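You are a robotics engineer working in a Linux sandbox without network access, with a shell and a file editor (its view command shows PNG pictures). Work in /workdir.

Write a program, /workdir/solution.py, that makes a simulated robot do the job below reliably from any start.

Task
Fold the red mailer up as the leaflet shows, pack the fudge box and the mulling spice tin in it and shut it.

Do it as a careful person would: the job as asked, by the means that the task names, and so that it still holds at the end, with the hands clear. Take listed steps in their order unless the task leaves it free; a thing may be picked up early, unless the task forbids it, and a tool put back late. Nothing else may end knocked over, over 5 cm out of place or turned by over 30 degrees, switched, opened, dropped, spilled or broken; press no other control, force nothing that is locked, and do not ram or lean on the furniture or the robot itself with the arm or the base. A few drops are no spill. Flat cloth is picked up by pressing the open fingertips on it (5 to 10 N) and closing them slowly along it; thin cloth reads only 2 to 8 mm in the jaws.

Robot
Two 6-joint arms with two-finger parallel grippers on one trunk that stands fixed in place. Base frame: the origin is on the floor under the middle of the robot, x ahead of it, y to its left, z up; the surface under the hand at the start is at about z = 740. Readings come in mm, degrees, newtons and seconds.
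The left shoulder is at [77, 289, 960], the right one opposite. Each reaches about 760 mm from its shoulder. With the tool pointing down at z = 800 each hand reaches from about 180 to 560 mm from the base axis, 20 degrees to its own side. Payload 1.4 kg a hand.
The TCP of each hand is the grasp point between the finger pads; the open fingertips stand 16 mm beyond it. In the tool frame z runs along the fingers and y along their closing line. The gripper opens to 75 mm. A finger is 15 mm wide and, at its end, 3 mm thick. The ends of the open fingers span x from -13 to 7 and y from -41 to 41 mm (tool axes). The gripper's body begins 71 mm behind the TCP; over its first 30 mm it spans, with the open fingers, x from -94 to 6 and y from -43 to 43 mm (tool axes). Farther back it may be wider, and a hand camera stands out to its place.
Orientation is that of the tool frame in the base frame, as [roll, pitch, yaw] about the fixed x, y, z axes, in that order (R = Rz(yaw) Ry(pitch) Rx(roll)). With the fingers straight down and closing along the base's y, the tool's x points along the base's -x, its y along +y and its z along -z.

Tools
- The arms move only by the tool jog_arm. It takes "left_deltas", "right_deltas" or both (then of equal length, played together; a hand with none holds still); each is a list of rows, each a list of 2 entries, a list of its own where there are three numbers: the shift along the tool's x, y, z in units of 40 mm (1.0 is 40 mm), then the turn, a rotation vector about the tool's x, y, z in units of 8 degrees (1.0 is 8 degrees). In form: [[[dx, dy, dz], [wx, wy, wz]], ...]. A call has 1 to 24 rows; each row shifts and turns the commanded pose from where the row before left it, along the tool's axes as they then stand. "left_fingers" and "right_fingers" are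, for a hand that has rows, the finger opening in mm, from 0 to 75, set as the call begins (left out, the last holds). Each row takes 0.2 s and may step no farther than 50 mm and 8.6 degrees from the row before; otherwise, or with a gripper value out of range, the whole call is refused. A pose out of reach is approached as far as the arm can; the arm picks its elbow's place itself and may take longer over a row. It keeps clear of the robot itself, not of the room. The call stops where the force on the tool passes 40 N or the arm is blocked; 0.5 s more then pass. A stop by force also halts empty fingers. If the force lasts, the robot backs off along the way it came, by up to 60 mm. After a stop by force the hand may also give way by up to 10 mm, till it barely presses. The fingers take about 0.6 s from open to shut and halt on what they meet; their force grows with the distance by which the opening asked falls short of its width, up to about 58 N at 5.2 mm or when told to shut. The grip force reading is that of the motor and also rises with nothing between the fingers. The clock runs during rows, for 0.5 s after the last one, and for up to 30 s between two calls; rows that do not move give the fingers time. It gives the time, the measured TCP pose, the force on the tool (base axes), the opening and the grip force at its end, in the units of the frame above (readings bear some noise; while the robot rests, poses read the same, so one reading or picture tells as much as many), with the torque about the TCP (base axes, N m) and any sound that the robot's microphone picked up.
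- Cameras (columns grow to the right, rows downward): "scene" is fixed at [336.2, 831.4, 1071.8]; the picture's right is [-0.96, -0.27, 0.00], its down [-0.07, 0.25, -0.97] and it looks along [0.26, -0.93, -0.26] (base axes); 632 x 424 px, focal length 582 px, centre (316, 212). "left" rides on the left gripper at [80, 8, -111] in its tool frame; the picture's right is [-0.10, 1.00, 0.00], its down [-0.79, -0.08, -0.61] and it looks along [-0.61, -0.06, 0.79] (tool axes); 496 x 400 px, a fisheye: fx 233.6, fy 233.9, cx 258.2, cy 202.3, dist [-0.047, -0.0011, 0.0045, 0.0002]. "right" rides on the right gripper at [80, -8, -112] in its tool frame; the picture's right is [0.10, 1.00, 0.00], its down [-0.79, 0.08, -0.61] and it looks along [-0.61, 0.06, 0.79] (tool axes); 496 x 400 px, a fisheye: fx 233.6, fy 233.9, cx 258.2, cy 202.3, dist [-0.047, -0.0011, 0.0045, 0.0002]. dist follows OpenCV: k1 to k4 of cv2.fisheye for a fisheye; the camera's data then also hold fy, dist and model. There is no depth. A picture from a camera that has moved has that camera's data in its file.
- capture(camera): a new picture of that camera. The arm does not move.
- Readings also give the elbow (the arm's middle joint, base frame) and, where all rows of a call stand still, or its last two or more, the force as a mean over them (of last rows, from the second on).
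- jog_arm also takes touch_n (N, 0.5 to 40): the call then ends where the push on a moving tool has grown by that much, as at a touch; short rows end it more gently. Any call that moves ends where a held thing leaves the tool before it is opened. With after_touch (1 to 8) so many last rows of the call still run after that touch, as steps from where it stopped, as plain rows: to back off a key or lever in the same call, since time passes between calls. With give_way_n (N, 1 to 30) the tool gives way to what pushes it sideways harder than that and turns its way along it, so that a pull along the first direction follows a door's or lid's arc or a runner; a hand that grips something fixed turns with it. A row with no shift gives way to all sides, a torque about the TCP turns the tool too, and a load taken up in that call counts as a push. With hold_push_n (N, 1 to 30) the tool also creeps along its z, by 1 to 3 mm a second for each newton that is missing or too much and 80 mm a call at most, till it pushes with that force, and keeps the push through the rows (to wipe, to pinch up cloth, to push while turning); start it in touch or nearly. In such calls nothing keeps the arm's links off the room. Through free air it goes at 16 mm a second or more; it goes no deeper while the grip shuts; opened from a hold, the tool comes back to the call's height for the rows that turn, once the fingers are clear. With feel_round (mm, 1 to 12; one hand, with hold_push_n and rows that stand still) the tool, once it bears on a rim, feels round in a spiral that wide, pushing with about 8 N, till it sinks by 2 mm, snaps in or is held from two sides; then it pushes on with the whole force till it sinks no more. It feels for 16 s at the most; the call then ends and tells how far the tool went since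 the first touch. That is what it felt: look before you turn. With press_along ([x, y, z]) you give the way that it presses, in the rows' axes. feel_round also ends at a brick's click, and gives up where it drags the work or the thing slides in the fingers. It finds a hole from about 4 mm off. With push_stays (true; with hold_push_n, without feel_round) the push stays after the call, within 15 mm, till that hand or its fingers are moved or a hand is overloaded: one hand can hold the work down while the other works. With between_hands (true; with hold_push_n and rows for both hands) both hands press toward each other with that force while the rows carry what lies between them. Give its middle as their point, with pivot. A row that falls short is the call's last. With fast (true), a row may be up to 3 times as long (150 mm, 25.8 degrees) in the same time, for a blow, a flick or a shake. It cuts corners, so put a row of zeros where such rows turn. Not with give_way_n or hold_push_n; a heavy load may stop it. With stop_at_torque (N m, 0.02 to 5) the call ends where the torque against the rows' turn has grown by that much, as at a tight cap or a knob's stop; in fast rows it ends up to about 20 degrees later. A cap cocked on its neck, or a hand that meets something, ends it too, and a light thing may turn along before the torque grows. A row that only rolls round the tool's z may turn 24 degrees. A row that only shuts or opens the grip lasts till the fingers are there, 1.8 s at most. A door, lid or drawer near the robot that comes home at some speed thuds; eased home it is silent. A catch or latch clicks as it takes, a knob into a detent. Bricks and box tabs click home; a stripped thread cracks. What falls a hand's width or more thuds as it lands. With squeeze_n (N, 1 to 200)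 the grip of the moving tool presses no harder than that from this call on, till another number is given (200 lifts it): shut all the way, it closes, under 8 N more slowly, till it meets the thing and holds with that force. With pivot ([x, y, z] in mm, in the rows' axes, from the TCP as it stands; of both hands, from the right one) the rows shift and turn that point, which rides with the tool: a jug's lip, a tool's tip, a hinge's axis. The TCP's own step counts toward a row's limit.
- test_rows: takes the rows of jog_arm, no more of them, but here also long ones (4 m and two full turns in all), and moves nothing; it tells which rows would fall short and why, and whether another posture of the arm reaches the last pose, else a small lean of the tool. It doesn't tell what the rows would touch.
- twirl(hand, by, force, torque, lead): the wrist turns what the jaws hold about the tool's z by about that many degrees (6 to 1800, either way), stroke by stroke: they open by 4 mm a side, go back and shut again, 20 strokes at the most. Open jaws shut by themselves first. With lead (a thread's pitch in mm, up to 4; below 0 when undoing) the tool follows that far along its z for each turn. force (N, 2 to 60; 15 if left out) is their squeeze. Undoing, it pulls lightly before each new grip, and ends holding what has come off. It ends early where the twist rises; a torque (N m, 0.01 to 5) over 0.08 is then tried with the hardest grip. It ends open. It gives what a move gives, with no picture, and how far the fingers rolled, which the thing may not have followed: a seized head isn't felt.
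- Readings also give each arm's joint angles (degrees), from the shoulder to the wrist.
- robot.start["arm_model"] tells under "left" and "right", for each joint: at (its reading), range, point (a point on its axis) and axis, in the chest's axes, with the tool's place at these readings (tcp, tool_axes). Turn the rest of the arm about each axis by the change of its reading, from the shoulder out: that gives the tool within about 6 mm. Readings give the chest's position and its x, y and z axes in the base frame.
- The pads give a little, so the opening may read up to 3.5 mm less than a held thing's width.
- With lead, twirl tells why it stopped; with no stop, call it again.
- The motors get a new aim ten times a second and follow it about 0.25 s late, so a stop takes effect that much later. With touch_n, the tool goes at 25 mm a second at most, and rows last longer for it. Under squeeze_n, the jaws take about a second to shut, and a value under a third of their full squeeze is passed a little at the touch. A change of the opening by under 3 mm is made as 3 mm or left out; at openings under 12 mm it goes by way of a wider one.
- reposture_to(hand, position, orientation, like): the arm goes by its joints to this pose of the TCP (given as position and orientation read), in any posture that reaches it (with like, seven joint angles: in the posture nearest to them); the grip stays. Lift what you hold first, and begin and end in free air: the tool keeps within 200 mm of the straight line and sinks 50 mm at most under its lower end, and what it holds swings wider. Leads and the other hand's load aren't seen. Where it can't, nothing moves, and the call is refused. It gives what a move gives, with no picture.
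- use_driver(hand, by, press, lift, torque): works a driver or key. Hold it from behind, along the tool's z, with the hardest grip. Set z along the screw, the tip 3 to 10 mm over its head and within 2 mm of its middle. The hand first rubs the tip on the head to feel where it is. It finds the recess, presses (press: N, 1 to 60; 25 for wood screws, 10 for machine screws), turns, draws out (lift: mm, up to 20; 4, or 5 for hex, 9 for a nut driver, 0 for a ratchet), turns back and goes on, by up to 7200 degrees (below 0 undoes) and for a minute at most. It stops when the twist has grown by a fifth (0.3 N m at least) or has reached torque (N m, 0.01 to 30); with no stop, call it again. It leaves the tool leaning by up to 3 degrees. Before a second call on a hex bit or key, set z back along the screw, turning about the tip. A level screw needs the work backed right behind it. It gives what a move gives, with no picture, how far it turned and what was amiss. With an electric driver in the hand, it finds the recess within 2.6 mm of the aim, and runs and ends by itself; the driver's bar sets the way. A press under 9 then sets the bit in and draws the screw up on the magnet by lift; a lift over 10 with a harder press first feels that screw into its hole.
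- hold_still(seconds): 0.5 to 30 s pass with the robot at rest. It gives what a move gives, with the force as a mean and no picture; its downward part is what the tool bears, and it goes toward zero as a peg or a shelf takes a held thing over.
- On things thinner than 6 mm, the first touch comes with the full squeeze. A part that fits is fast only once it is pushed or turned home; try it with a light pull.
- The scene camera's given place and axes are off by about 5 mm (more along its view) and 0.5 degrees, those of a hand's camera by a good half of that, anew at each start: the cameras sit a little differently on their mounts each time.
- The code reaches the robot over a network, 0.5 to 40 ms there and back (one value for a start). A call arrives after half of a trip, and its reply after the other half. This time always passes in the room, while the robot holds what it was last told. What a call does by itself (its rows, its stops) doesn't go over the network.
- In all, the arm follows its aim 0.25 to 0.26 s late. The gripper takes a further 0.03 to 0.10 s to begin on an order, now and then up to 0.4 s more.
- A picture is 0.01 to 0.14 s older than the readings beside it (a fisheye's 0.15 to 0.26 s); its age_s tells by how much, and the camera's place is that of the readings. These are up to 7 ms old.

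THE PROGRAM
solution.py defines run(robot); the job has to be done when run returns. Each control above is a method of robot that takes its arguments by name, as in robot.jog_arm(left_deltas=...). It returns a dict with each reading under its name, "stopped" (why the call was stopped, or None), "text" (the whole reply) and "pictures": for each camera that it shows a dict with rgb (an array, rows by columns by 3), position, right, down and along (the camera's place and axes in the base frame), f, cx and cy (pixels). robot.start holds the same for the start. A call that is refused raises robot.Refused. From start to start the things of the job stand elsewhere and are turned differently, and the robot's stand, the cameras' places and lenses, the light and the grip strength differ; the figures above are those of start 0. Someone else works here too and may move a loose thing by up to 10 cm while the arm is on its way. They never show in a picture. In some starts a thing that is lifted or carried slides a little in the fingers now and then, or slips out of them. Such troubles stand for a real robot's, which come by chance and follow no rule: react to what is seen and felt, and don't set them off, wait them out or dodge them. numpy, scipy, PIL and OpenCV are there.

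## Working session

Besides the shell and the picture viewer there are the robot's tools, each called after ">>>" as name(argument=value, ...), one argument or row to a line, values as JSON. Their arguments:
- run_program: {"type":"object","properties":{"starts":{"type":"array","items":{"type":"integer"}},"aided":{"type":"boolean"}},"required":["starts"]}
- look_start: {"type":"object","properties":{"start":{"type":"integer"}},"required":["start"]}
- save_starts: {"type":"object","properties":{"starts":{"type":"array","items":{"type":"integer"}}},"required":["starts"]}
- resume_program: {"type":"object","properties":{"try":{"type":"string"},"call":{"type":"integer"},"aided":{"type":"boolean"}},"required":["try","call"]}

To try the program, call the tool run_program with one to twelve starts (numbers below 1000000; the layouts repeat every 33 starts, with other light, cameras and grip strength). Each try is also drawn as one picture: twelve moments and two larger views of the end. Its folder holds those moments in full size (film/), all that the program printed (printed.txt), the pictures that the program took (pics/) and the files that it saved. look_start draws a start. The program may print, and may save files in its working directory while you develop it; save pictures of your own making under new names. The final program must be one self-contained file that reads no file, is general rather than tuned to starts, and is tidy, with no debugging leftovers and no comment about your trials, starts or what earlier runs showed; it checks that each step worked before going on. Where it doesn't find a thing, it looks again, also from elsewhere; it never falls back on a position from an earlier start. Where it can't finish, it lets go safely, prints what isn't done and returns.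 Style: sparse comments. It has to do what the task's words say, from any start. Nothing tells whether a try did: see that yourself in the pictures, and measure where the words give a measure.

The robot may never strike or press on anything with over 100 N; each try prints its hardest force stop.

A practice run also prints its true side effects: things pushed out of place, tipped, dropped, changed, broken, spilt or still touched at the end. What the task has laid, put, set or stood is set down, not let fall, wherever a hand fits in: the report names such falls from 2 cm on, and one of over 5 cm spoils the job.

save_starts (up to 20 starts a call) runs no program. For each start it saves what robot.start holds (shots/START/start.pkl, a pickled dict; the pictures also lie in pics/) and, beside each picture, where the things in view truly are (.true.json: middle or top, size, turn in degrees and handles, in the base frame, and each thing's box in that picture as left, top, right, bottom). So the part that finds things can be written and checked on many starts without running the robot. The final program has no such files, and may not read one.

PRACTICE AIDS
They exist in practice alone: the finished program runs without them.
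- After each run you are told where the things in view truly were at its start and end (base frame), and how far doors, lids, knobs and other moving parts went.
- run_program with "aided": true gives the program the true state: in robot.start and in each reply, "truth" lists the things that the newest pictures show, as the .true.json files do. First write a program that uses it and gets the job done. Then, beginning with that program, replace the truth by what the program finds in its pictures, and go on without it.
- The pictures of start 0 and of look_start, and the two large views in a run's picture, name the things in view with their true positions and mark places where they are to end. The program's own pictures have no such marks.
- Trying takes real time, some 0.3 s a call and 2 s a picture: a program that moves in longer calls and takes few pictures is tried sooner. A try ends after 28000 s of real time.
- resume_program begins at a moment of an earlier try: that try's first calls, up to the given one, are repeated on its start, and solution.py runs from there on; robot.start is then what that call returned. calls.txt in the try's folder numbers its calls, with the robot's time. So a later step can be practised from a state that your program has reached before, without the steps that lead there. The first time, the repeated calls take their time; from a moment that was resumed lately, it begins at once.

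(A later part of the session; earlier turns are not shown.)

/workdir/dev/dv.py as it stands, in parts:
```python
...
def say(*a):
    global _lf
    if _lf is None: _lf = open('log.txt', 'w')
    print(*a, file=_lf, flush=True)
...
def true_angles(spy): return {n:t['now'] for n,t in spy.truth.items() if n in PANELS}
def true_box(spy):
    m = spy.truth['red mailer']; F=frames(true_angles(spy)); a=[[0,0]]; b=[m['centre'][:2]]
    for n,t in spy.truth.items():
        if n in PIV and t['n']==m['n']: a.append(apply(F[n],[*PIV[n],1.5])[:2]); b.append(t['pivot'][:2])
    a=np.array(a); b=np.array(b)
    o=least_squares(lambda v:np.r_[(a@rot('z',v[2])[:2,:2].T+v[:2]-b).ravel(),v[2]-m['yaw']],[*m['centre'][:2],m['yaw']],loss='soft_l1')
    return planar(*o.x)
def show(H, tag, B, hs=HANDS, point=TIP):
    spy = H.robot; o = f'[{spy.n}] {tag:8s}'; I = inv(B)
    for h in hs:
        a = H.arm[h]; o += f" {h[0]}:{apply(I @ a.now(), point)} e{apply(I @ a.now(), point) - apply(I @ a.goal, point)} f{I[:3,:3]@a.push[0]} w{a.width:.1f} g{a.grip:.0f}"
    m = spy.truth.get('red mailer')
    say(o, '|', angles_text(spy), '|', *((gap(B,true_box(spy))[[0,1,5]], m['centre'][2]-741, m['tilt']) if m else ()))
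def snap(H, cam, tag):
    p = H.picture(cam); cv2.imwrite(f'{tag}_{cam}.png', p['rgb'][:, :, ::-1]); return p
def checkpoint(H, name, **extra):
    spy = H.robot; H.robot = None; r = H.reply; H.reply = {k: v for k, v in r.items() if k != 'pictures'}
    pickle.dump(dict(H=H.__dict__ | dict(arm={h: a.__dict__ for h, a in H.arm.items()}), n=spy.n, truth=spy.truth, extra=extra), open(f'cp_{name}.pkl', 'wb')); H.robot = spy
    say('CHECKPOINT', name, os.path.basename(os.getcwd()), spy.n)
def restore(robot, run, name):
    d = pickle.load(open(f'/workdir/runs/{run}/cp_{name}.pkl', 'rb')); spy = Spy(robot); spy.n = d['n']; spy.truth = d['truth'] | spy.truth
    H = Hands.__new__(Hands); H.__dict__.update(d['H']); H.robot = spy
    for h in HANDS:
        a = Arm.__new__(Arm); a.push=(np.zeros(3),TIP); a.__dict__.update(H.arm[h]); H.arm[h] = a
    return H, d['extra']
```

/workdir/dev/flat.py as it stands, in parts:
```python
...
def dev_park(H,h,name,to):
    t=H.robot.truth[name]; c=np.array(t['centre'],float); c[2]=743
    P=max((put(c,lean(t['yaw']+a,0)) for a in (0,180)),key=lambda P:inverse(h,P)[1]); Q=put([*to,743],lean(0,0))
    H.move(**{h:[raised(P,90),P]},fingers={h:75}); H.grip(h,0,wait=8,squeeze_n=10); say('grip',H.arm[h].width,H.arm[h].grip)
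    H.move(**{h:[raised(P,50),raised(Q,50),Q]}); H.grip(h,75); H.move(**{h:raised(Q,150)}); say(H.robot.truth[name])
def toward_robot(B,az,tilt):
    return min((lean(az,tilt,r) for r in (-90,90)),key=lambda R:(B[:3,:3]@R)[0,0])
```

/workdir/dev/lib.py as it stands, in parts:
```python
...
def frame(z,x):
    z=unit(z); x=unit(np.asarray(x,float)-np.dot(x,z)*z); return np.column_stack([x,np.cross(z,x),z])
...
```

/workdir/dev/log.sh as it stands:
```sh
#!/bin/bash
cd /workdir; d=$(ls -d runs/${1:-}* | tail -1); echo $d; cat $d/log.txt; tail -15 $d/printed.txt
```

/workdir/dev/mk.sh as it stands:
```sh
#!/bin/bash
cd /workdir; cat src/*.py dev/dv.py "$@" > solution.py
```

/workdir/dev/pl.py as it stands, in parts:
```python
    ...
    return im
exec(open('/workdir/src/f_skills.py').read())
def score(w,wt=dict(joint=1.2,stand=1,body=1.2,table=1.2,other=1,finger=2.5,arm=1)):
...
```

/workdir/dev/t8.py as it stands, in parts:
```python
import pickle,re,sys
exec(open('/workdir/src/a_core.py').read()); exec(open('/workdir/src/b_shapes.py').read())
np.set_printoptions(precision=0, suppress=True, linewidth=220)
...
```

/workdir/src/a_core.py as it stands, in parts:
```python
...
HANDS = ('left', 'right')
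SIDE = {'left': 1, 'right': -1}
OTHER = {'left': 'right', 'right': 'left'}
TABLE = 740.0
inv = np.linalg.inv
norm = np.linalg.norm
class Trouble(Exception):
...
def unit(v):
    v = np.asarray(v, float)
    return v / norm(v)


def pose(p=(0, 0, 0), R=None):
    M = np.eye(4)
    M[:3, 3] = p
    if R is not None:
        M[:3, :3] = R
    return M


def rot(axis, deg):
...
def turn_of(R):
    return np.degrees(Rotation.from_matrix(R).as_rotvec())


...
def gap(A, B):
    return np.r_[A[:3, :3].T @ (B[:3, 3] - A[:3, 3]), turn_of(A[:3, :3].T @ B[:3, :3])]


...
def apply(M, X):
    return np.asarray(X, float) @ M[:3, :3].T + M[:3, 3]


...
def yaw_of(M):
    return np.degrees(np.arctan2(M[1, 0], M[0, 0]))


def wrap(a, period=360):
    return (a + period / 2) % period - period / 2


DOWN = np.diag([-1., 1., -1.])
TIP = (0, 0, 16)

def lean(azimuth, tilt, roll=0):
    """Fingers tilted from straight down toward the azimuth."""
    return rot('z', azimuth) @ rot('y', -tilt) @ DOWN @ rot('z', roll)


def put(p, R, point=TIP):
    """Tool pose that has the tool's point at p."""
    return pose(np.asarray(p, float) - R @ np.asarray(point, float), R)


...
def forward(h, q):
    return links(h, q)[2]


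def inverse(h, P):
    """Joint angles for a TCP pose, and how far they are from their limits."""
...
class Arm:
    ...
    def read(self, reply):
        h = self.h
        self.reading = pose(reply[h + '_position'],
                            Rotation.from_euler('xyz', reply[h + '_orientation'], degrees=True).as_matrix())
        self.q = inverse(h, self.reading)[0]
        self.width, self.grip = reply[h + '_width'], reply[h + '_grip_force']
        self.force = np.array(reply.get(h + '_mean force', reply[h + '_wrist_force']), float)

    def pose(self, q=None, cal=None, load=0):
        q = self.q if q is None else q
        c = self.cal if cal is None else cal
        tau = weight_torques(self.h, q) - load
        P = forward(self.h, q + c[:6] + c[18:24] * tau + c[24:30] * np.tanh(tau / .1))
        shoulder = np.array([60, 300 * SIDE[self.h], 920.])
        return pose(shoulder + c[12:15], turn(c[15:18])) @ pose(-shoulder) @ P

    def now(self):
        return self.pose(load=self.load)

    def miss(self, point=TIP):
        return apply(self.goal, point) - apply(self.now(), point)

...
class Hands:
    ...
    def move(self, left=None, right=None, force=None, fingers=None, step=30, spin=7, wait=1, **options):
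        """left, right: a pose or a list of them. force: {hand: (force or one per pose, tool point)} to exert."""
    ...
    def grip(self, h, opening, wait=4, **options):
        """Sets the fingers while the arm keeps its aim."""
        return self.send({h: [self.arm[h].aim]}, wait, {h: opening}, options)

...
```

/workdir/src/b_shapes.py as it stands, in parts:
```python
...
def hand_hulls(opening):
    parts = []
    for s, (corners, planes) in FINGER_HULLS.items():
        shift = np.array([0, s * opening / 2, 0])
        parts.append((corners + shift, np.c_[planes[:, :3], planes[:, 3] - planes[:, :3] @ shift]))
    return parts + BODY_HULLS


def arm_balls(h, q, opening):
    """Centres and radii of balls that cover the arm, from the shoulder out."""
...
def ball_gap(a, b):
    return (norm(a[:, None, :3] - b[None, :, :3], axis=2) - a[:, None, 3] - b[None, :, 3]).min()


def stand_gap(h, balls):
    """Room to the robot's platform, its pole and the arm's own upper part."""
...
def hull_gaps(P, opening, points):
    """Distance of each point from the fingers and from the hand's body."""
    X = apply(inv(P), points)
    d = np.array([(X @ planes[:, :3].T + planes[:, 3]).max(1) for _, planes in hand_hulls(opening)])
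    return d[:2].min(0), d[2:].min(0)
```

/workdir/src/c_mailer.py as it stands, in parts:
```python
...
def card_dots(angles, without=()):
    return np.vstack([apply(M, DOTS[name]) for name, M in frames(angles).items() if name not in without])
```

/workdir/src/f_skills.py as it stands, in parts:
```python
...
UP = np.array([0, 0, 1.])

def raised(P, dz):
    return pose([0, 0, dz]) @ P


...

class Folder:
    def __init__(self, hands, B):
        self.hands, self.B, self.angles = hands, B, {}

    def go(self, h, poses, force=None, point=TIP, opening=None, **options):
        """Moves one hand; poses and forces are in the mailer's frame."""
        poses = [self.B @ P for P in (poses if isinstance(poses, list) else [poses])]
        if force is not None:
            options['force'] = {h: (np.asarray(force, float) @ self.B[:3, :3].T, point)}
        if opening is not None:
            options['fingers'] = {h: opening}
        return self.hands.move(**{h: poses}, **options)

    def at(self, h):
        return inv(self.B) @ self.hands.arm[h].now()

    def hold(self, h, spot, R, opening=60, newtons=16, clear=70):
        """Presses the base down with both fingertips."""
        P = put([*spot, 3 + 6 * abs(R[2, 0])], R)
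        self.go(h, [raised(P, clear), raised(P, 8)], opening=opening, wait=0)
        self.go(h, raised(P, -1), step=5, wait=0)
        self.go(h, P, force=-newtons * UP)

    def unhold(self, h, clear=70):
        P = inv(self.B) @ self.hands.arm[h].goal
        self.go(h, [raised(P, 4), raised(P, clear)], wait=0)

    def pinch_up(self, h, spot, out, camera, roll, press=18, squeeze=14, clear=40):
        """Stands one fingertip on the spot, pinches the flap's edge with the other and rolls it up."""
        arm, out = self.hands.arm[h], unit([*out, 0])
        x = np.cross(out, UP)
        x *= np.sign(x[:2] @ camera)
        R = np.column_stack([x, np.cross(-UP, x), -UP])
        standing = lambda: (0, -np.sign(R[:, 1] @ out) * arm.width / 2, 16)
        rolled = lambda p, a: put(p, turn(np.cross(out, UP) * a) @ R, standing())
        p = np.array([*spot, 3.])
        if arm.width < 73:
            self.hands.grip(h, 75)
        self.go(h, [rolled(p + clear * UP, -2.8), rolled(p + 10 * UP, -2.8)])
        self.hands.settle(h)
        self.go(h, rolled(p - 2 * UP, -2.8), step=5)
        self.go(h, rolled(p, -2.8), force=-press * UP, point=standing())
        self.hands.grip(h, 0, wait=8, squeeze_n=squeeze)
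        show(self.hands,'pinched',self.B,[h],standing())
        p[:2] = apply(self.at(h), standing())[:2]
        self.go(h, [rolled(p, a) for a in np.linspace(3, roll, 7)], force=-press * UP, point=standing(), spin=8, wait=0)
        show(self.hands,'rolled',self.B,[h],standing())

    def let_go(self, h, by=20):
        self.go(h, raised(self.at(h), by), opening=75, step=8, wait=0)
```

View /workdir/runs/024_start2/film.png

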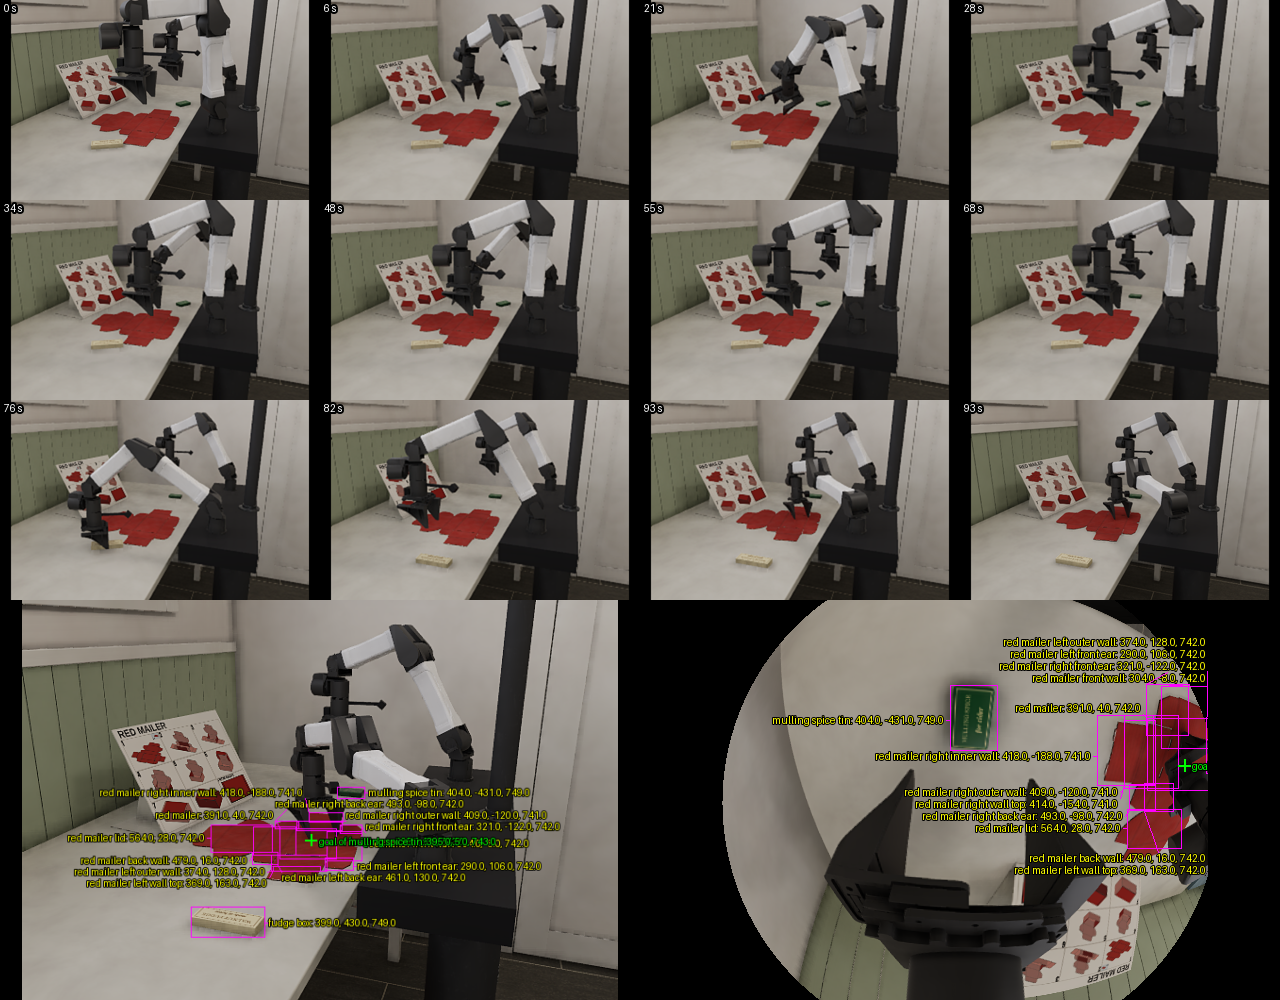

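```bash
cd /workdir && tail -5 runs/024_start2/calls.txt | cut -c1-300; ls runs/024_start2/film
```

```text
43 81.9 s jog_arm
44 87.0 s jog_arm
45 88.1 s jog_arm
46 89.1 s jog_arm
47 93.0 s jog_arm
00_0s.png
01_6s.png
02_21s.png
03_28s.png
04_34s.png
05_48s.png
06_55s.png
07_68s.png
08_76s.png
09_82s.png
10_93s.png
11_93s.png
```

```bash
cd /workdir && cat > dev/e6.py <<'EOF'
def run(robot):
    H,x=restore(robot,'023_start2','cal'); spy=H.robot; B=true_box(spy)
    dev_park(H,'right','mulling spice tin',(400,-430)); dev_park(H,'left','fudge box',(400,430))
    checkpoint(H,'parked')
    h='left'; arm=H.arm[h]
    def rep(t): 
        b=true_box(spy); say(t,'miss',arm.miss(),'rot',turn_of(arm.goal[:3,:3]@arm.now()[:3,:3].T),'F',arm.force,'hand',yaw_of(arm.now()).round(1),'box',b[:2,3],yaw_of(b).round(1),'rel',apply(inv(b)@arm.now(),TIP))
    for N in (12,24):
        B=true_box(spy); P=put([*B[:2,3],743],lean(-70,0))
        H.move(left=[raised(P,60),raised(P,8)],fingers={h:75}); H.move(left=raised(P,-1),step=5); H.move(left=P,force={h:([0,0,-N],TIP)}); rep('down')
        for a in (15,30,45,30,15,0):
            H.move(left=put([*B[:2,3],743],lean(-70+a,0)),force={h:([0,0,-N],TIP)},wait=2); rep(f'N{N} a{a}')
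        for d in (25,50,75,50,25,0):
            H.move(left=pose([0,-d,0])@P,force={h:([0,0,-N],TIP)},wait=2); rep(f'N{N} d{d}')
        H.move(left=raised(arm.now(),40))
EOF
dev/mk.sh dev/flat.py dev/e6.py
```

```text
(no output)
```

>>> resume_program(
  try="023_start2",
  call=33,
  aided=true,
)

```text
start 2: the program ran to its end; ended at 126 s after 42 calls; force stops 0; side effects: none; picture: runs/025_start2/film.png
truly, at the start (base frame, mm): red mailer middle [394.0, 55.0, 741.0], turned -88.0 degrees; fudge box middle [485.0, 322.0, 749.0], turned 28.0 degrees; red mailer inside top [398.0, 55.0, 743.0], turned -88.0 degrees; mulling spice tin middle [320.0, -296.0, 749.0], turned -126.0 degrees; red mailer right front ear middle [312.0, -63.0, 741.0], turned to -0.0 degrees (shut 90.0, open 0.0); red mailer right inner wall middle [402.0, -139.0, 741.0], turned to 0.0 degrees (shut 90.0, open 0.0); red mailer right wall top middle [401.0, -105.0, 741.0], turned to 0.0 degrees (shut 90.0, open 0.0); red mailer right outer wall middle [399.0, -70.0, 741.0], turned to -0.0 degrees (shut 90.0, open 0.0); red mailer front wall middle [306.0, 51.0, 741.0], turned to 0.0 degrees (shut 90.0, open 0.0); red mailer right back ear middle [485.0, -56.0, 741.0], turned to 0.0 degrees (shut 90.0, open 0.0); red mailer back wall middle [482.0, 59.0, 741.0], turned to -0.0 degrees (shut 90.0, open 0.0); red mailer right lid wing middle [573.0, -43.0, 741.0], turned to 0.0 degrees (shut 90.0, open 0.0); red mailer left front ear middle [303.0, 166.0, 741.0], turned to -0.0 degrees (shut 90.0, open 0.0); red mailer left outer wall middle [389.0, 180.0, 741.0], turned to -0.0 degrees (shut 90.0, open 0.0); red mailer lid middle [568.0, 62.0, 741.0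], turned to -0.0 degrees (shut 90.0, open 0.0); red mailer left inner wall middle [386.0, 249.0, 741.0], turned to 0.0 degrees (shut 90.0, open 0.0)
truly, at the end (base frame, mm): red mailer middle [397.0, 17.0, 741.0], turned -87.0 degrees; fudge box middle [399.0, 430.0, 749.0], turned 1.0 degrees; red mailer inside top [401.0, 17.0, 743.0], turned -87.0 degrees; mulling spice tin middle [404.0, -431.0, 749.0], turned -179.0 degrees; red mailer front wall middle [310.0, 13.0, 742.0], turned to 0.0 degrees (shut 90.0, open 0.0); red mailer left outer wall middle [392.0, 142.0, 742.0], turned to 0.0 degrees (shut 90.0, open 0.0); red mailer left front ear middle [306.0, 128.0, 742.0], turned to 0.0 degrees (shut 90.0, open 0.0); red mailer back wall middle [486.0, 21.0, 742.0], turned to 0.0 degrees (shut 90.0, open 0.0); red mailer left wall top middle [390.0, 177.0, 742.0], turned to 0.0 degrees (shut 90.0, open 0.0); red mailer left back ear middle [479.0, 136.0, 742.0], turned to 0.0 degrees (shut 90.0, open 0.0); red mailer right outer wall middle [403.0, -108.0, 742.0], turned to 0.0 degrees (shut 90.0, open 0.0); red mailer right front ear middle [316.0, -102.0, 742.0], turned to 0.0 degrees (shut 90.0, open 0.0); red mailer left inner wall middle [388.0, 211.0, 742.0], turned to 0.0 degrees (shut 90.0, open 0.0); red mailer right back ear middle [489.0, -94.0, 742.0], turned to 0.0 degrees (shut 90.0, open 0.0); red mailer right wall top middle [405.0, -143.0, 742.0], turned to -0.0 degrees (shut 90.0, open 0.0); red mailer lid middle [572.0, 25.0, 742.0], turned to -0.0 degrees (shut 90.0, open 0.0)
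truly, parts that move: red mailer right front ear turns from 90 (shut) to 0 (open) degrees: -0 at the start, -0 to -0 on the way, 0 at the end; red mailer right inner wall turns from 90 (shut) to 0 (open) degrees: 0 at the start, 0 to 0 on the way, -0 at the end; red mailer right wall top turns from 90 (shut) to 0 (open) degrees: 0 at the start, 0 to 0 on the way, -0 at the end; red mailer right outer wall turns from 90 (shut) to 0 (open) degrees: -0 at the start, -0 to 0.1 on the way, 0 at the end; red mailer front wall turns from 90 (shut) to 0 (open) degrees: 0 at the start, 0 to 0.1 on the way, 0 at the end; red mailer right back ear turns from 90 (shut) to 0 (open) degrees: 0 at the start, 0 to 0 on the way, 0 at the end; red mailer back wall turns from 90 (shut) to 0 (open) degrees: -0 at the start, -0 to -0 on the way, 0 at the end; red mailer right lid wing turns from 90 (shut) to 0 (open) degrees: 0 at the start, 0 to 0 on the way, 0 at the end
```

```bash
cd /workdir && dev/log.sh | cut -c1-200 | tail -n +6
```

```text
CHECKPOINT parked 025_start2 43
down miss [ 0.9  0.7 -0.3] rot [-0.  -0.1  0.1] F [-0.9  0.1 12.3] hand 109.9 box [393.5  54.3] -87.3 rel [ 0.7 -0.9  3.3]
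N12 a15 miss [ 2.3 -3.8 -0.5] rot [-0.8 -0.6  1.8] F [-0.3  1.2 11.9] hand 123.2 box [393.5  54. ] -87.1 rel [-4.  -2.1  3.5]
N12 a30 miss [ 4.1 -3.3 -0.7] rot [-0.8 -0.8  1.7] F [-1.   0.5  9.6] hand 138.3 box [393.7  53.1] -86.9 rel [-4.5 -4.   3.7]
N12 a45 miss [ 7.4 -3.3 -1.2] rot [-0.8 -1.4  2.1] F [ 0.1 -0.6 10.2] hand 152.9 box [394.1  53.1] -86.6 rel [-4.9 -7.8  4.2]
N12 a30 miss [12.4 -5.5 -1.1] rot [-1.5 -2.4 -1.3] F [-2.6  0.5 10.7] hand 141.3 box [394.4  53. ] -86.7 rel [ -7.3 -12.9   4.1]
N12 a15 miss [ 15.2 -12.   -1.7] rot [-3.  -3.  -1.2] F [-1.4  0.8  9.5] hand 126.2 box [395.3  52.8] -86.8 rel [-14.3 -16.2   4.7]
N12 a0 miss [ 18.  -20.8  -2.1] rot [-5.  -3.1 -1.8] F [-1.2  1.3 13.3] hand 111.8 box [395.3  52.8] -86.8 rel [-23.2 -18.6   5.1]
N12 d25 miss [ 18.1 -39.7  -1.5] rot [-8.4 -3.8 -2.4] F [-1.7  5.7 12.9] hand 112.4 box [395.6  49. ] -86.7 rel [-20.9 -19.1   4.5]
N12 d50 miss [ 18.5 -46.6  -1.8] rot [-9.9 -4.  -1.5] F [-1.2  6.8 12.7] hand 111.5 box [395.2  33.9] -87.0 rel [-17.9 -19.4   4.8]
N12 d75 miss [ 18.7 -50.2  -1.7] rot [-10.5  -4.2  -1.2] F [-0.8  6.2 12.8] hand 111.2 box [395.6  15.8] -86.9 rel [-14.6 -20.1   4.7]
N12 d50 miss [ 16.6 -27.6  -1.8] rot [-6.7 -2.9 -1.3] F [-0.3  0.5 11.5] hand 111.3 box [395.7  14.9] -86.9 rel [-17.9 -17.9   4.8]
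N12 d25 miss [16.4 -5.  -1.6] rot [-2.5 -2.  -0.3] F [-2.2 -2.4 12.1] hand 110.3 box [395.7  14.9] -86.9 rel [-20.2 -17.5   4.6]
N12 d0 miss [14.7 16.3 -2.5] rot [ 2.2 -1.8  0.5] F [-2.6 -4.3 12.1] hand 109.6 box [396.7  16. ] -87.2 rel [-22.6 -16.8   5.5]
down miss [ 0.8  1.1 -0.7] rot [-0.4 -0.2  0. ] F [-0.9 -0.2 27. ] hand 110.0 box [397.5  17. ] -87.3 rel [ 1.1 -0.8  3.7]
N24 a15 miss [ 3.2 -2.2 -0.6] rot [-1.2 -0.9  4.3] F [-0.8  0.3 25.9] hand 120.7 box [397.4  17.1] -87.3 rel [-2.3 -3.   3.6]
N24 a30 miss [ 8.  -5.6 -1.2] rot [-1.4 -1.6  3.7] F [-0.2  0.2 24.3] hand 136.3 box [397.4  17.1] -87.3 rel [-5.9 -7.7  4.2]
N24 a45 miss [14.  -7.6 -1.9] rot [-1.5 -2.9  3.3] F [-1.   0.2 22. ] hand 151.7 box [397.5  17. ] -87.1 rel [ -8.3 -13.6   4.9]
N24 a30 miss [17.6 -8.2 -1.5] rot [-2.7 -3.8 -3.4] F [-1.5 -0.6 23. ] hand 143.4 box [397.4  17.1] -87.3 rel [ -8.9 -17.1   4.5]
N24 a15 miss [ 21.2 -17.4  -2.2] rot [-4.6 -3.9 -2.6] F [-2.3 -0.2 22.6] hand 127.5 box [397.5  17. ] -87.3 rel [-18.4 -20.3   5.2]
N24 a0 miss [ 25.2 -25.8  -2.9] rot [-6.5 -4.3 -2.2] F [-2.7  0.9 22.7] hand 112.1 box [397.5  17. ] -87.3 rel [-26.9 -24.    5.9]
N24 d25 miss [ 25.7 -49.6  -2. ] rot [-11.5  -4.8  -1.7] F [-2.3  3.6 25.4] hand 111.6 box [397.5  17. ] -87.3 rel [-25.8 -24.6   5. ]
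N24 d50 miss [ 25.7 -73.   -3. ] rot [-16.1  -6.3  -1.7] F [ 0.1  6.4 25. ] hand 111.7 box [397.5  17. ] -87.3 rel [-24.2 -24.5   6. ]
N24 d75 miss [ 25.5 -96.   -3.6] rot [-20.7  -7.9  -1.8] F [ 1.9  9.2 23.8] hand 111.8 box [397.5  17. ] -87.3 rel [-22.2 -24.5   6.6]
N24 d50 miss [ 25.3 -71.9  -3.7] rot [-16.8  -5.7   0.2] F [ 4.1  3.5 22.2] hand 109.9 box [397.5  17. ] -87.3 rel [-23.1 -24.2   6.7]
N24 d25 miss [ 24.  -50.1  -2.6] rot [-12.2  -4.4   0.1] F [ 1.1  0.3 23.7] hand 109.9 box [397.5  17. ] -87.3 rel [-26.2 -22.8   5.6]
N24 d0 miss [ 23.5 -27.   -2. ] rot [-7.9 -3.1 -0. ] F [-1.8 -1.5 24.1] hand 110.0 box [397.5  17. ] -87.3 rel [-28.1 -22.2   5. ]
```

```bash
cd /workdir
cat > dev/e6.py <<'EOF'
def run(robot):
    H,x=restore(robot,'025_start2','parked'); spy=H.robot; B=true_box(spy); W=Folder(H,B)
    W.go('right',put([120,-30,100],lean(180,30)),opening=0,squeeze_n=200); W.hold('right',(70,-30),toward_robot(B,180,35),0,30)
    h='left'; arm=H.arm[h]
    def rep(t):
        b=true_box(spy); say(t,'miss',arm.miss(),'F',arm.force,'box',b[:2,3],yaw_of(b).round(1),'rel',apply(inv(b)@arm.now(),TIP))
    for name,R,op,z in (('vertical',lean(0,0,90),0,3),('back edge',toward_robot(B,0,35),0,5),('narrow',lean(0,25,0),0,6)):
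        N=8; P=put([-150,-45,z],R)
        W.go(h,[raised(P,60),raised(P,8)],opening=op); W.go(h,raised(P,-1),step=5); W.go(h,P,force=-N*UP); rep(name)
        for f in (3,4.5,6,7.5,9,11):
            W.go(h,P,force=[0,f,-N],wait=2); rep(f' f{f}')
        H.move(left=raised(arm.now(),40))
    W.unhold('right')
EOF
dev/mk.sh dev/flat.py dev/e6.py
```

```text
(no output)
```

>>> resume_program(
  try="025_start2",
  call=43,
  aided=true,
)

```text
start 2: the program crashed; ended at 92 s after 4 calls; force stops 0; side effects: gift box is still touched; picture: runs/026_start2/film.png
truly, at the start (base frame, mm): red mailer middle [394.0, 55.0, 741.0], turned -88.0 degrees; fudge box middle [485.0, 322.0, 749.0], turned 28.0 degrees; red mailer inside top [398.0, 55.0, 743.0], turned -88.0 degrees; mulling spice tin middle [320.0, -296.0, 749.0], turned -126.0 degrees; red mailer right front ear middle [312.0, -63.0, 741.0], turned to -0.0 degrees (shut 90.0, open 0.0); red mailer right inner wall middle [402.0, -139.0, 741.0], turned to 0.0 degrees (shut 90.0, open 0.0); red mailer right wall top middle [401.0, -105.0, 741.0], turned to 0.0 degrees (shut 90.0, open 0.0); red mailer right outer wall middle [399.0, -70.0, 741.0], turned to -0.0 degrees (shut 90.0, open 0.0); red mailer front wall middle [306.0, 51.0, 741.0], turned to 0.0 degrees (shut 90.0, open 0.0); red mailer right back ear middle [485.0, -56.0, 741.0], turned to 0.0 degrees (shut 90.0, open 0.0); red mailer back wall middle [482.0, 59.0, 741.0], turned to -0.0 degrees (shut 90.0, open 0.0); red mailer right lid wing middle [573.0, -43.0, 741.0], turned to 0.0 degrees (shut 90.0, open 0.0); red mailer left front ear middle [303.0, 166.0, 741.0], turned to -0.0 degrees (shut 90.0, open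 0.0); red mailer left outer wall middle [389.0, 180.0, 741.0], turned to -0.0 degrees (shut 90.0, open 0.0); red mailer lid middle [568.0, 62.0, 741.0], turned to -0.0 degrees (shut 90.0, open 0.0); red mailer left inner wall middle [386.0, 249.0, 741.0], turned to 0.0 degrees (shut 90.0, open 0.0)
truly, at the end (base frame, mm): red mailer middle [393.0, 54.0, 741.0], turned -87.0 degrees; fudge box middle [399.0, 430.0, 749.0], turned 1.0 degrees; red mailer inside top [397.0, 54.0, 743.0], turned -87.0 degrees; mulling spice tin middle [404.0, -431.0, 749.0], turned -179.0 degrees; red mailer right outer wall middle [399.0, -71.0, 742.0], turned to 0.0 degrees (shut 90.0, open 0.0); red mailer right front ear middle [312.0, -65.0, 742.0], turned to 0.0 degrees (shut 90.0, open 0.0); red mailer right wall top middle [401.0, -105.0, 742.0], turned to -0.0 degrees (shut 90.0, open 0.0); red mailer front wall middle [306.0, 50.0, 742.0], turned to 0.0 degrees (shut 90.0, open 0.0); red mailer right inner wall middle [403.0, -140.0, 742.0], turned to -0.0 degrees (shut 90.0, open 0.0); red mailer right back ear middle [485.0, -56.0, 742.0], turned to 0.0 degrees (shut 90.0, open 0.0); red mailer back wall middle [481.0, 58.0, 742.0], turned to -0.0 degrees (shut 90.0, open 0.0); red mailer left front ear middle [301.0, 165.0, 742.0], turned to 0.0 degrees (shut 90.0, open 0.0); red mailer right lid wing middle [573.0, -43.0, 742.0], turned to 0.0 degrees (shut 90.0, open 0.0); red mailer left outer wall middle [387.0, 179.0, 742.0], turned to 0.1 degrees (shut 90.0, open 0.0); red mailer lid middle [568.0, 63.0, 742.0], turned to 0.0 degrees (shut 90.0, open 0.0); red mailer left back ear middle [474.0, 173.0, 742.0], turned to 0.0 degrees (shut 90.0, open 0.0)
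truly, parts that move: red mailer right front ear turns from 90 (shut) to 0 (open) degrees: -0 at the start, -0 to -0 on the way, 0 at the end; red mailer right inner wall turns from 90 (shut) to 0 (open) degrees: 0 at the start, 0 to 0 on the way, -0 at the end; red mailer right wall top turns from 90 (shut) to 0 (open) degrees: 0 at the start, 0 to 0 on the way, -0 at the end; red mailer right outer wall turns from 90 (shut) to 0 (open) degrees: -0 at the start, -0 to -0 on the way, 0 at the end; red mailer front wall turns from 90 (shut) to 0 (open) degrees: 0 at the start, 0 to 0 on the way, 0 at the end; red mailer right back ear turns from 90 (shut) to 0 (open) degrees: 0 at the start, 0 to 0 on the way, 0 at the end; red mailer back wall turns from 90 (shut) to 0 (open) degrees: -0 at the start, -0 to -0 on the way, -0 at the end; red mailer right lid wing turns from 90 (shut) to 0 (open) degrees: 0 at the start, 0 to 0 on the way, 0 at the end
Traceback (most recent call last):
  File "solution.py", line 763, in run
    W.go(h,[raised(P,60),raised(P,8)],opening=op); W.go(h,raised(P,-1),step=5); W.go(h,P,force=-N*UP); rep(name)
    ~~~~^^^^^^^^^^^^^^^^^^^^^^^^^^^^^^^^^^^^^^^^^
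  File "solution.py", line 586, in go
    return self.hands.move(**{h: poses}, **options)
           ~~~~~~~~~~~~~~~^^^^^^^^^^^^^^^^^^^^^^^^^
  File "solution.py", line 328, in move
    aims[h], heading[h] = self.aims_for(h, poses[h], pushes, point)
                          ~~~~~~~~~~~~~^^^^^^^^^^^^^^^^^^^^^^^^^^^^
  File "solution.py", line 354, in aims_for
    raise Trouble('a pose is out of the %s arm\'s reach' % h)
<run_path>.Trouble: a pose is out of the left arm's reach
```

```bash
cd /workdir && dev/log.sh | cut -c1-200
```

```text
runs/026_start2
  File "<frozen runpy>", line 88, in _run_code
  File "solution.py", line 763, in run
    W.go(h,[raised(P,60),raised(P,8)],opening=op); W.go(h,raised(P,-1),step=5); W.go(h,P,force=-N*UP); rep(name)
    ~~~~^^^^^^^^^^^^^^^^^^^^^^^^^^^^^^^^^^^^^^^^^
  File "solution.py", line 586, in go
    return self.hands.move(**{h: poses}, **options)
           ~~~~~~~~~~~~~~~^^^^^^^^^^^^^^^^^^^^^^^^^
  File "solution.py", line 328, in move
    aims[h], heading[h] = self.aims_for(h, poses[h], pushes, point)
                          ~~~~~~~~~~~~~^^^^^^^^^^^^^^^^^^^^^^^^^^^^
  File "solution.py", line 354, in aims_for
    raise Trouble('a pose is out of the %s arm\'s reach' % h)
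<run_path>.Trouble: a pose is out of the left arm's reachcat: runs/026_start2/log.txt: No such file or directory
```

```bash
cd /workdir && python3 - <<'EOF'
s=open('src/a_core.py').read()
s=s.replace('''def lean(azimuth, tilt, roll=0):
    """Fingers tilted from straight down toward the azimuth."""
    return rot('z', azimuth) @ rot('y', -tilt) @ DOWN @ rot('z', roll)
''','''def lean(azimuth, tilt, roll=0):
    """Fingers tilted from straight down toward the azimuth."""
    return rot('z', azimuth) @ rot('y', -tilt) @ DOWN @ rot('z', roll)


def facing(camera, azimuth=0, tilt=0):
    """The camera's side toward one azimuth, then the fingers tilted toward the other."""
    return lean(azimuth, tilt, azimuth + 180 - camera)
''')
open('src/a_core.py','w').write(s)
s=open('src/f_skills.py').read()
a=s.index('class Folder:'); b=s.index('    def go(self')
s=s[:a]+'''class Folder:
    def __init__(self, hands, B):
        self.hands, self.B, self.angles = hands, B, {}
        self.things = np.zeros((0, 3))

    def obstacles(self):
        return np.r_[apply(self.B, card_dots(self.angles)), self.things]

    def room(self, h, P, opening, points, other=True):
        """Least room, in mm or degrees, that the arm has in this pose."""
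        arm, mate = self.hands.arm[h], self.hands.arm[OTHER[h]]
        q, margin = inverse(h, P)
        balls = arm_balls(h, q, opening)
        gaps = [3 * margin, stand_gap(h, balls) + 8, min(apply(P, c)[:, 2].min() for c, _ in hand_hulls(opening)) - TABLE]
        if other:
            gaps.append(ball_gap(balls, arm_balls(mate.h, mate.q, mate.width)) + 4)
        near = points[norm(points - apply(P, [0, 0, -90]), axis=1) < 190]
        if len(near):
            gaps.append(np.min(hull_gaps(P, opening, near)))
        few = points[::6]
        return min(min(gaps), ball_gap(balls[6:16], np.c_[few, np.zeros(len(few))]))

    def travel(self, h, goal, opening=None, want=18):
        """Takes the hand through free air to a pose in the base frame."""
        arm, points = self.hands.arm[h], self.obstacles()
        start, wide = arm.goal, max(arm.width, opening or 0)
        want = min(want, min(self.room(h, P, wide, points) for P in (start, goal)) - 2)

        def through(*poses):
            qs = [inverse(h, P)[0] for P in poses]
            way = []
            for a, b, P, Q in zip(qs, qs[1:], poses, poses[1:]):
                n = int(max(norm(gap(P, Q)[:3]) / 35, np.abs(b - a).max() / 7)) + 1
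                for t in np.arange(1, n + 1) / n:
                    J = forward(h, a + (b - a) * t)
                    J[:3, 3] += apply(P, TIP) * (1 - t) + apply(Q, TIP) * t - apply(J, TIP)
                    way.append(J if t < 1 else Q)
            return way

        lift = lambda P, z: raised(P, max(0, TABLE + z - P[2, 3]))
        back = lambda P: P @ pose([0, 0, -70])
        rest = REST[h]
        routes = [(), *((lift(start, z), lift(goal, z)) for z in (110, 190)), (back(start), back(goal)),
                  *((lift(back(start), z), lift(back(goal), z)) for z in (150, 290)),
                  (lift(start, 150), rest, lift(goal, 150)), (back(start), rest, back(goal)),
                  (lift(start, 290), raised(rest, 80), lift(goal, 290))]
        best = (-np.inf, None)
        for route in routes:
            way, least = through(start, *route, goal), np.inf
            for P in way:
                least = min(least, self.room(h, P, wide, points))
                if least <= best[0]:
                    break
            best = max(best, (least, way), key=lambda b: b[0])
            if least >= want:
                break
        if best[0] < want - 2: say('travel', h, 'room', round(best[0]), 'want', round(want))
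        if best[0] < min(want, 0) - 8:
            raise Trouble('no clear way for the %s hand' % h)
        fingers = {} if opening is None else {h: opening}
        return self.hands.move(**{h: best[1]}, fingers=fingers, step=45, spin=8.3, squeeze_n=200)

    def reach(self, h, P, opening=None):
        return self.travel(h, self.B @ P, opening)

    def rest(self, h):
        return self.travel(h, REST[h])

'''+s[b:]
s=s.replace('''def raised(P, dz):''','''REST = {h: pose([290, 370 * SIDE[h], 930], DOWN) for h in HANDS}


def raised(P, dz):''')
s=s.replace('''        self.go(h, [raised(P, clear), raised(P, 8)], opening=opening, wait=0)
''','''        self.reach(h, raised(P, 20), opening)
        self.go(h, raised(P, 8), wait=0)
''').replace("newtons=16, clear=70):","newtons=16):")
s=s.replace('''        if arm.width < 73:
            self.hands.grip(h, 75)
        self.go(h, [rolled(p + clear * UP, -2.8), rolled(p + 10 * UP, -2.8)])
''','''        self.reach(h, pose(40 * UP) @ put(p + 37.5 * out, R), 75)
        self.go(h, rolled(p + 10 * UP, -2.8))
''').replace(", squeeze=14, clear=40):",", squeeze=14):")
open('src/f_skills.py','w').write(s)
s=open('dev/flat.py').read()
s=s[:s.index('def toward_robot')]
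open('dev/flat.py','w').write(s)
s=open('dev/e6.py').read()
s=s.replace("W.go('right',put([120,-30,100],lean(180,30)),opening=0,squeeze_n=200); ","").replace("toward_robot(B,180,35)","facing(-90,180,35)").replace("lean(0,0,90)","facing(-90)").replace("toward_robot(B,0,35)","facing(-90,0,35)").replace("W.go(h,[raised(P,60),raised(P,8)],opening=op)","W.reach(h,raised(P,20),op)")
open('dev/e6.py','w').write(s)
EOF
python3 -c "
exec(open('/workdir/dev/pl.py').read()); print(facing(-90,0,35),facing(30)[:,0])"
dev/mk.sh dev/flat.py dev/e6.py
```

```text
[[ 0.  -0.8  0.6]
 [-1.  -0.   0. ]
 [ 0.  -0.6 -0.8]] [0.9 0.5 0. ]
```

>>> resume_program(
  try="025_start2",
  call=43,
  aided=true,
)

```text
start 2: the program ran to its end; ended at 131 s after 35 calls; force stops 0; side effects: none; picture: runs/027_start2/film.png
truly, at the start (base frame, mm): red mailer middle [394.0, 55.0, 741.0], turned -88.0 degrees; fudge box middle [485.0, 322.0, 749.0], turned 28.0 degrees; red mailer inside top [398.0, 55.0, 743.0], turned -88.0 degrees; mulling spice tin middle [320.0, -296.0, 749.0], turned -126.0 degrees; red mailer right front ear middle [312.0, -63.0, 741.0], turned to -0.0 degrees (shut 90.0, open 0.0); red mailer right inner wall middle [402.0, -139.0, 741.0], turned to 0.0 degrees (shut 90.0, open 0.0); red mailer right wall top middle [401.0, -105.0, 741.0], turned to 0.0 degrees (shut 90.0, open 0.0); red mailer right outer wall middle [399.0, -70.0, 741.0], turned to -0.0 degrees (shut 90.0, open 0.0); red mailer front wall middle [306.0, 51.0, 741.0], turned to 0.0 degrees (shut 90.0, open 0.0); red mailer right back ear middle [485.0, -56.0, 741.0], turned to 0.0 degrees (shut 90.0, open 0.0); red mailer back wall middle [482.0, 59.0, 741.0],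 turned to -0.0 degrees (shut 90.0, open 0.0); red mailer right lid wing middle [573.0, -43.0, 741.0], turned to 0.0 degrees (shut 90.0, open 0.0); red mailer left front ear middle [303.0, 166.0, 741.0], turned to -0.0 degrees (shut 90.0, open 0.0); red mailer left outer wall middle [389.0, 180.0, 741.0], turned to -0.0 degrees (shut 90.0, open 0.0); red mailer lid middle [568.0, 62.0, 741.0], turned to -0.0 degrees (shut 90.0, open 0.0); red mailer left inner wall middle [386.0, 249.0, 741.0], turned to 0.0 degrees (shut 90.0, open 0.0)
truly, at the end (base frame, mm): red mailer middle [408.0, 46.0, 742.0], turned -97.0 degrees; fudge box middle [399.0, 430.0, 749.0], turned 1.0 degrees; red mailer inside top [412.0, 46.0, 743.0], turned -97.0 degrees; mulling spice tin middle [404.0, -431.0, 749.0], turned -179.0 degrees; red mailer left wall top middle [428.0, 205.0, 742.0], turned to -0.1 degrees (shut 90.0, open 0.0); red mailer left inner wall middle [432.0, 239.0, 742.0], turned to 0.1 degrees (shut 90.0, open 0.0); red mailer left outer wall middle [424.0, 170.0, 742.0], turned to 0.0 degrees (shut 90.0, open 0.0); red mailer right outer wall middle [393.0, -78.0, 742.0], turned to 0.0 degrees (shut 90.0, open 0.0); red mailer right front ear middle [308.0, -57.0, 742.0], turned to 0.0 degrees (shut 90.0, open 0.0); red mailer left front ear middle [337.0, 171.0, 742.0], turned to 0.0 degrees (shut 90.0, open 0.0); red mailer right wall top middle [389.0, -112.0, 742.0], turned to -0.0 degrees (shut 90.0, open 0.0); red mailer front wall middle [321.0, 57.0, 742.0], turned to 0.0 degrees (shut 90.0, open 0.0); red mailer left back ear middle [509.0, 150.0, 742.0], turned to 0.0 degrees (shut 90.0, open 0.0); red mailer right inner wall middle [384.0, -146.0,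 742.0], turned to -0.0 degrees (shut 90.0, open 0.0); red mailer right back ear middle [480.0, -78.0, 742.0], turned to 0.0 degrees (shut 90.0, open 0.0); red mailer back wall middle [496.0, 35.0, 741.0], turned to -0.0 degrees (shut 90.0, open 0.0)
truly, parts that move: red mailer right front ear turns from 90 (shut) to 0 (open) degrees: -0 at the start, -0 to -0 on the way, 0 at the end; red mailer right inner wall turns from 90 (shut) to 0 (open) degrees: 0 at the start, 0 to 0 on the way, -0 at the end; red mailer right wall top turns from 90 (shut) to 0 (open) degrees: 0 at the start, 0 to 0 on the way, -0 at the end; red mailer right outer wall turns from 90 (shut) to 0 (open) degrees: -0 at the start, -0 to -0 on the way, 0 at the end; red mailer front wall turns from 90 (shut) to 0 (open) degrees: 0 at the start, 0 to 0 on the way, 0 at the end; red mailer right back ear turns from 90 (shut) to 0 (open) degrees: 0 at the start, 0 to 0 on the way, 0 at the end; red mailer back wall turns from 90 (shut) to 0 (open) degrees: -0 at the start, -0 to -0 on the way, -0 at the end; red mailer right lid wing turns from 90 (shut) to 0 (open) degrees: 0 at the start, 0 to 0 on the way, 0 at the end
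```

```bash
cd /workdir && dev/log.sh | cut -c1-200
```

```text
runs/027_start2
vertical miss [ 1.1  0.2 -0.8] F [-0.1 -1.1 10.3] box [393.3  54.1] -87.2 rel [-150.   -45.7    3.8]
 f3 miss [ 1.7  0.5 -1.2] F [-3.9 -0.7  7. ] box [393.3  54.1] -87.2 rel [-149.8  -46.3    4.2]
 f4.5 miss [ 2.   0.3 -0.9] F [-4.9 -0.2 10.2] box [393.3  54.1] -87.2 rel [-149.9  -46.6    3.9]
 f6 miss [ 2.2  0.1 -1.1] F [-5.9 -0.8  9.7] box [393.4  54.1] -87.3 rel [-150.1  -47.     4.1]
 f7.5 miss [ 2.2 -0.1 -1.1] F [-6.9 -0.5 10.6] box [393.5  54. ] -87.3 rel [-150.3  -47.3    4.1]
 f9 miss [ 0.9 -0.1 -1.1] F [-7.6  0.1 11.6] box [394.2  53.7] -87.7 rel [-150.3  -47.6    4.1]
 f11 miss [-87.9  10.2  -6.6] F [-3.1  0.3  4.3] box [399.3  51.3] -91.0 rel [-140.9   27.7    9.6]
back edge miss [ 0.5 -0.5  0. ] F [-0.6 -0.6 10.2] box [399.3  51.3] -91.0 rel [-150.  -61.    5.]
 f3 miss [ 0.4 -0.2 -0.4] F [-2.6 -2.3  6.2] box [399.4  51.3] -91.0 rel [-149.7  -60.9    5.4]
 f4.5 miss [ 0.8  0.3 -0. ] F [-4.7 -0.5  9.2] box [399.3  51.3] -91.0 rel [-149.3  -61.2    5. ]
 f6 miss [ 0.5  0.2 -0.4] F [-5.8  0.2  9.9] box [399.4  51.3] -91.0 rel [-149.2  -61.1    5.4]
 f7.5 miss [-2.1  0.4 -0.3] F [-6.4 -0.1  9.9] box [400.2  50.8] -91.5 rel [-149.1  -60.6    5.3]
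 f9 miss [-9.4  0.4 -0.4] F [-6.7 -0.1 10.2] box [401.2  50.3] -92.2 rel [-149.1  -56.2    5.4]
 f11 miss [-31.2  -1.8  -0.7] F [-6.9 -0.3  9.2] box [404.1  48.9] -94.1 rel [-152.2  -42.5    5.7]
narrow miss [ 1.5 -0.8  1.7] F [ 0.7 -0.5  2.4] box [404.1  48.7] -94.2 rel [-148.8  -75.3    4.3]
 f3 miss [-12.5  -3.6   0.2] F [-0.9 -0.5  0.7] box [404.1  48.7] -94.2 rel [-152.7  -61.6    5.8]
 f4.5 miss [-18.8  -3.2   1.1] F [-1.8  0.2  0.5] box [404.2  48.7] -94.3 rel [-152.7  -55.5    4.9]
 f6 miss [-19.2  -4.7   1.1] F [-1.5 -0.1  0.4] box [404.4  48.7] -94.4 rel [-154.1  -55.6    4.9]
 f7.5 miss [-21.9  -4.8   0.9] F [-2.3  0.3 -0. ] box [405.2  48.1] -94.9 rel [-154.4  -55.3    5.1]
 f9 miss [-52.6  -0.8  -6.3] F [-1.7 -0.1 -0. ] box [408.5  46.1] -97.1 rel [-153.6  -33.7   12.3]
 f11 miss [-78.7   1.  -18.2] F [-0.5 -0.4 -0.8] box [408.5  46.1] -97.1 rel [-155.1   -7.5   24.2]
```

```bash
cd /workdir
cat >> src/f_skills.py <<'EOF'

    def upright(self, h, p, tilt=0):
        """Pose in the base frame with the fingertip at p, leaning toward the hand's own side."""
        home = np.degrees(np.arctan2(300 * SIDE[h] - p[1], 60 - p[0]))
        poses = [put(p, facing(home + a, -90 * SIDE[h], tilt)) for a in (0, -45, 45, -90, 90)]
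        return max(poses, key=lambda P: min(30, self.room(h, P, 0, np.zeros((0, 3)), False) + 740 - P[2, 3] + 60))

    def slide(self, shift):
        """Drags the flat blank under a fingertip."""
        shift = np.array([*shift, 0.])
        spots = [apply(self.B, (x, y, 3)) for x, y in ((0, 0), (-70, -40), (70, -40), (-70, 40), (70, 40), (0, -90), (0, 170))]
        options = [(h, put(p, facing(np.degrees(np.arctan2(shift[1], shift[0])) + a))) for h in HANDS for p in spots
                   for a in (0, 180)]
        ease = lambda h, P: min(min(3 * inverse(h, Q)[1], stand_gap(h, arm_balls(h, inverse(h, Q)[0], 30)) * 2, 50)
                                for Q in (P, pose(shift) @ P)) - norm(apply(P, TIP) - self.B[:3, 3]) / 10
        h, P = max(options, key=lambda o: ease(*o))
        self.rest(OTHER[h])
        self.travel(h, raised(P, 20), 30)
        self.hands.move(**{h: [raised(P, 6), raised(P, -1)]}, step=7, wait=0)
        self.hands.move(force={h: (-8 * UP, TIP)})
        self.hands.move(**{h: pose(shift) @ P}, force={h: (4.5 * unit(shift) - 8 * UP, TIP)}, step=20, wait=2)
        show(self.hands,'slid',self.B,[h])
        self.hands.move(**{h: self.hands.arm[h].now()}, force={h: (-6 * UP, TIP)})
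        self.B = pose(-self.hands.arm[h].goal[:3, 3] * 0 + (apply(self.hands.arm[h].now(), TIP) - apply(P, TIP)) * [1, 1, 0]) @ self.B
        self.hands.move(**{h: [raised(self.hands.arm[h].now(), z) for z in (3, 40)]})
        return h

    def swivel(self, by):
        """Turns the flat blank about one hand's fingertip by pushing an edge with the other's."""
        centre = apply(self.B, (0, 45, 3))
        about = lambda a: pose(centre) @ pose(R=rot('z', a)) @ pose(-centre)
        edges = [((s * x, y, 0), (s * nx, ny)) for s in (-1, 1) for x, y, nx, ny in (
            (195, 60, 0, -1), (195, -60, 0, 1), (85, 250, -1, 0), (142, 186, -1, 0), (149, -85, -1, 0), (100, -124, 0, 1))]
        none, plans = np.zeros((0, 3)), []
        for h in HANDS:
            pivot = put(centre + 2 * UP, facing(180, 90 * SIDE[h], 35))
            balls = arm_balls(OTHER[h], inverse(OTHER[h], pivot)[0], 0)
            for (x, y, _), (nx, ny) in edges:
                lever = (x * ny - (y - 45) * nx) * np.sign(by)
                way = []
                for a in np.linspace(0, by, int(abs(by) / 8) + 2) if lever > 90 else ():
                    P = put(apply(about(a) @ self.B, (x - 4 * nx, y - 4 * ny, 0)), facing(180 - 35 * SIDE[h]))
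                    q, margin = inverse(h, P)
                    own = arm_balls(h, q, 0)
                    if min(2 * margin - 8, stand_gap(h, own), ball_gap(own, balls) - 15) < 0:
                        break
                    way.append((a, P, about(a)[:3, :3] @ self.B[:3, :3] @ [nx, ny, 0]))
                if len(way) > 1:
                    plans.append((abs(way[-1][0]) + lever / 100, h, pivot, way))
        if not plans:
            raise Trouble('the blank cannot be turned')
        _, h, pivot, way = max(plans, key=lambda plan: plan[0])
        say('swivel',h,way[-1][0],apply(inv(self.B)@way[0][1],TIP))
        o, P = OTHER[h], way[0][1]
        self.travel(h, raised(P, 40), 0)
        self.travel(o, raised(pivot, 20), 0)
        self.hands.move(**{h: [raised(P, 8), raised(P, -1)], o: [raised(pivot, 8), raised(pivot, -1)]}, step=7, wait=0)
        self.hands.move(force={h: (-2.5 * UP, TIP), o: (-7 * UP, TIP)})
        push = lambda n: 3.5 * n - 2.5 * UP
        self.hands.move(**{h: [pose(8 * n) @ P for _, P, n in way]}, force={h: ([push(n) for _, _, n in way], TIP)}, step=20, wait=2)
        show(self.hands,'swivel',self.B)
        self.B = about(way[-1][0]) @ self.B
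        self.hands.move(**{k: [raised(self.hands.arm[k].now(), z) for z in (3, 40)] for k in HANDS})
EOF
cat > dev/e6.py <<'EOF'
def run(robot):
    H,x=restore(robot,'025_start2','parked'); spy=H.robot; W=Folder(H,true_box(spy))
    for _ in range(5):
        d=np.array([385,-40])-apply(W.B,(0,45,0))[:2]; a=wrap(0-yaw_of(W.B)); say('state',d,a)
        if norm(d)>15: W.slide(d)
        elif abs(a)>4: W.swivel(a)
        else: break
        say('pred err',gap(W.B,true_box(spy))); W.B=true_box(spy)
    W.rest('right')
    checkpoint(H,'left',B=W.B)
    h='left'
    for k,end in enumerate((35,45,50)):
        W.pinch_up(h,(0-45,-49),(0,-1),(-1,0),end); W.let_go(h); W.go(h,raised(W.at(h),20)); W.B=true_box(spy); W.angles=true_angles(spy); show(H,'away',W.B,[h])
        if spy.truth['front wall']['now']>19: break
    W.rest(h); h='right'
    for k,end in enumerate((35,45,50)):
        W.pinch_up(h,(-104,45),(0,1),(-1,0),end,press=20,squeeze=12); snap(H,'scene',f'b{k}'); W.let_go(h); W.go(h,raised(W.at(h),20)); W.B=true_box(spy); W.angles=true_angles(spy); show(H,'away',W.B,[h])
        if spy.truth['back wall']['now']>19: break
    checkpoint(H,'lips',B=W.B)
EOF
dev/mk.sh dev/flat.py dev/e6.py
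```

```text
(no output)
```

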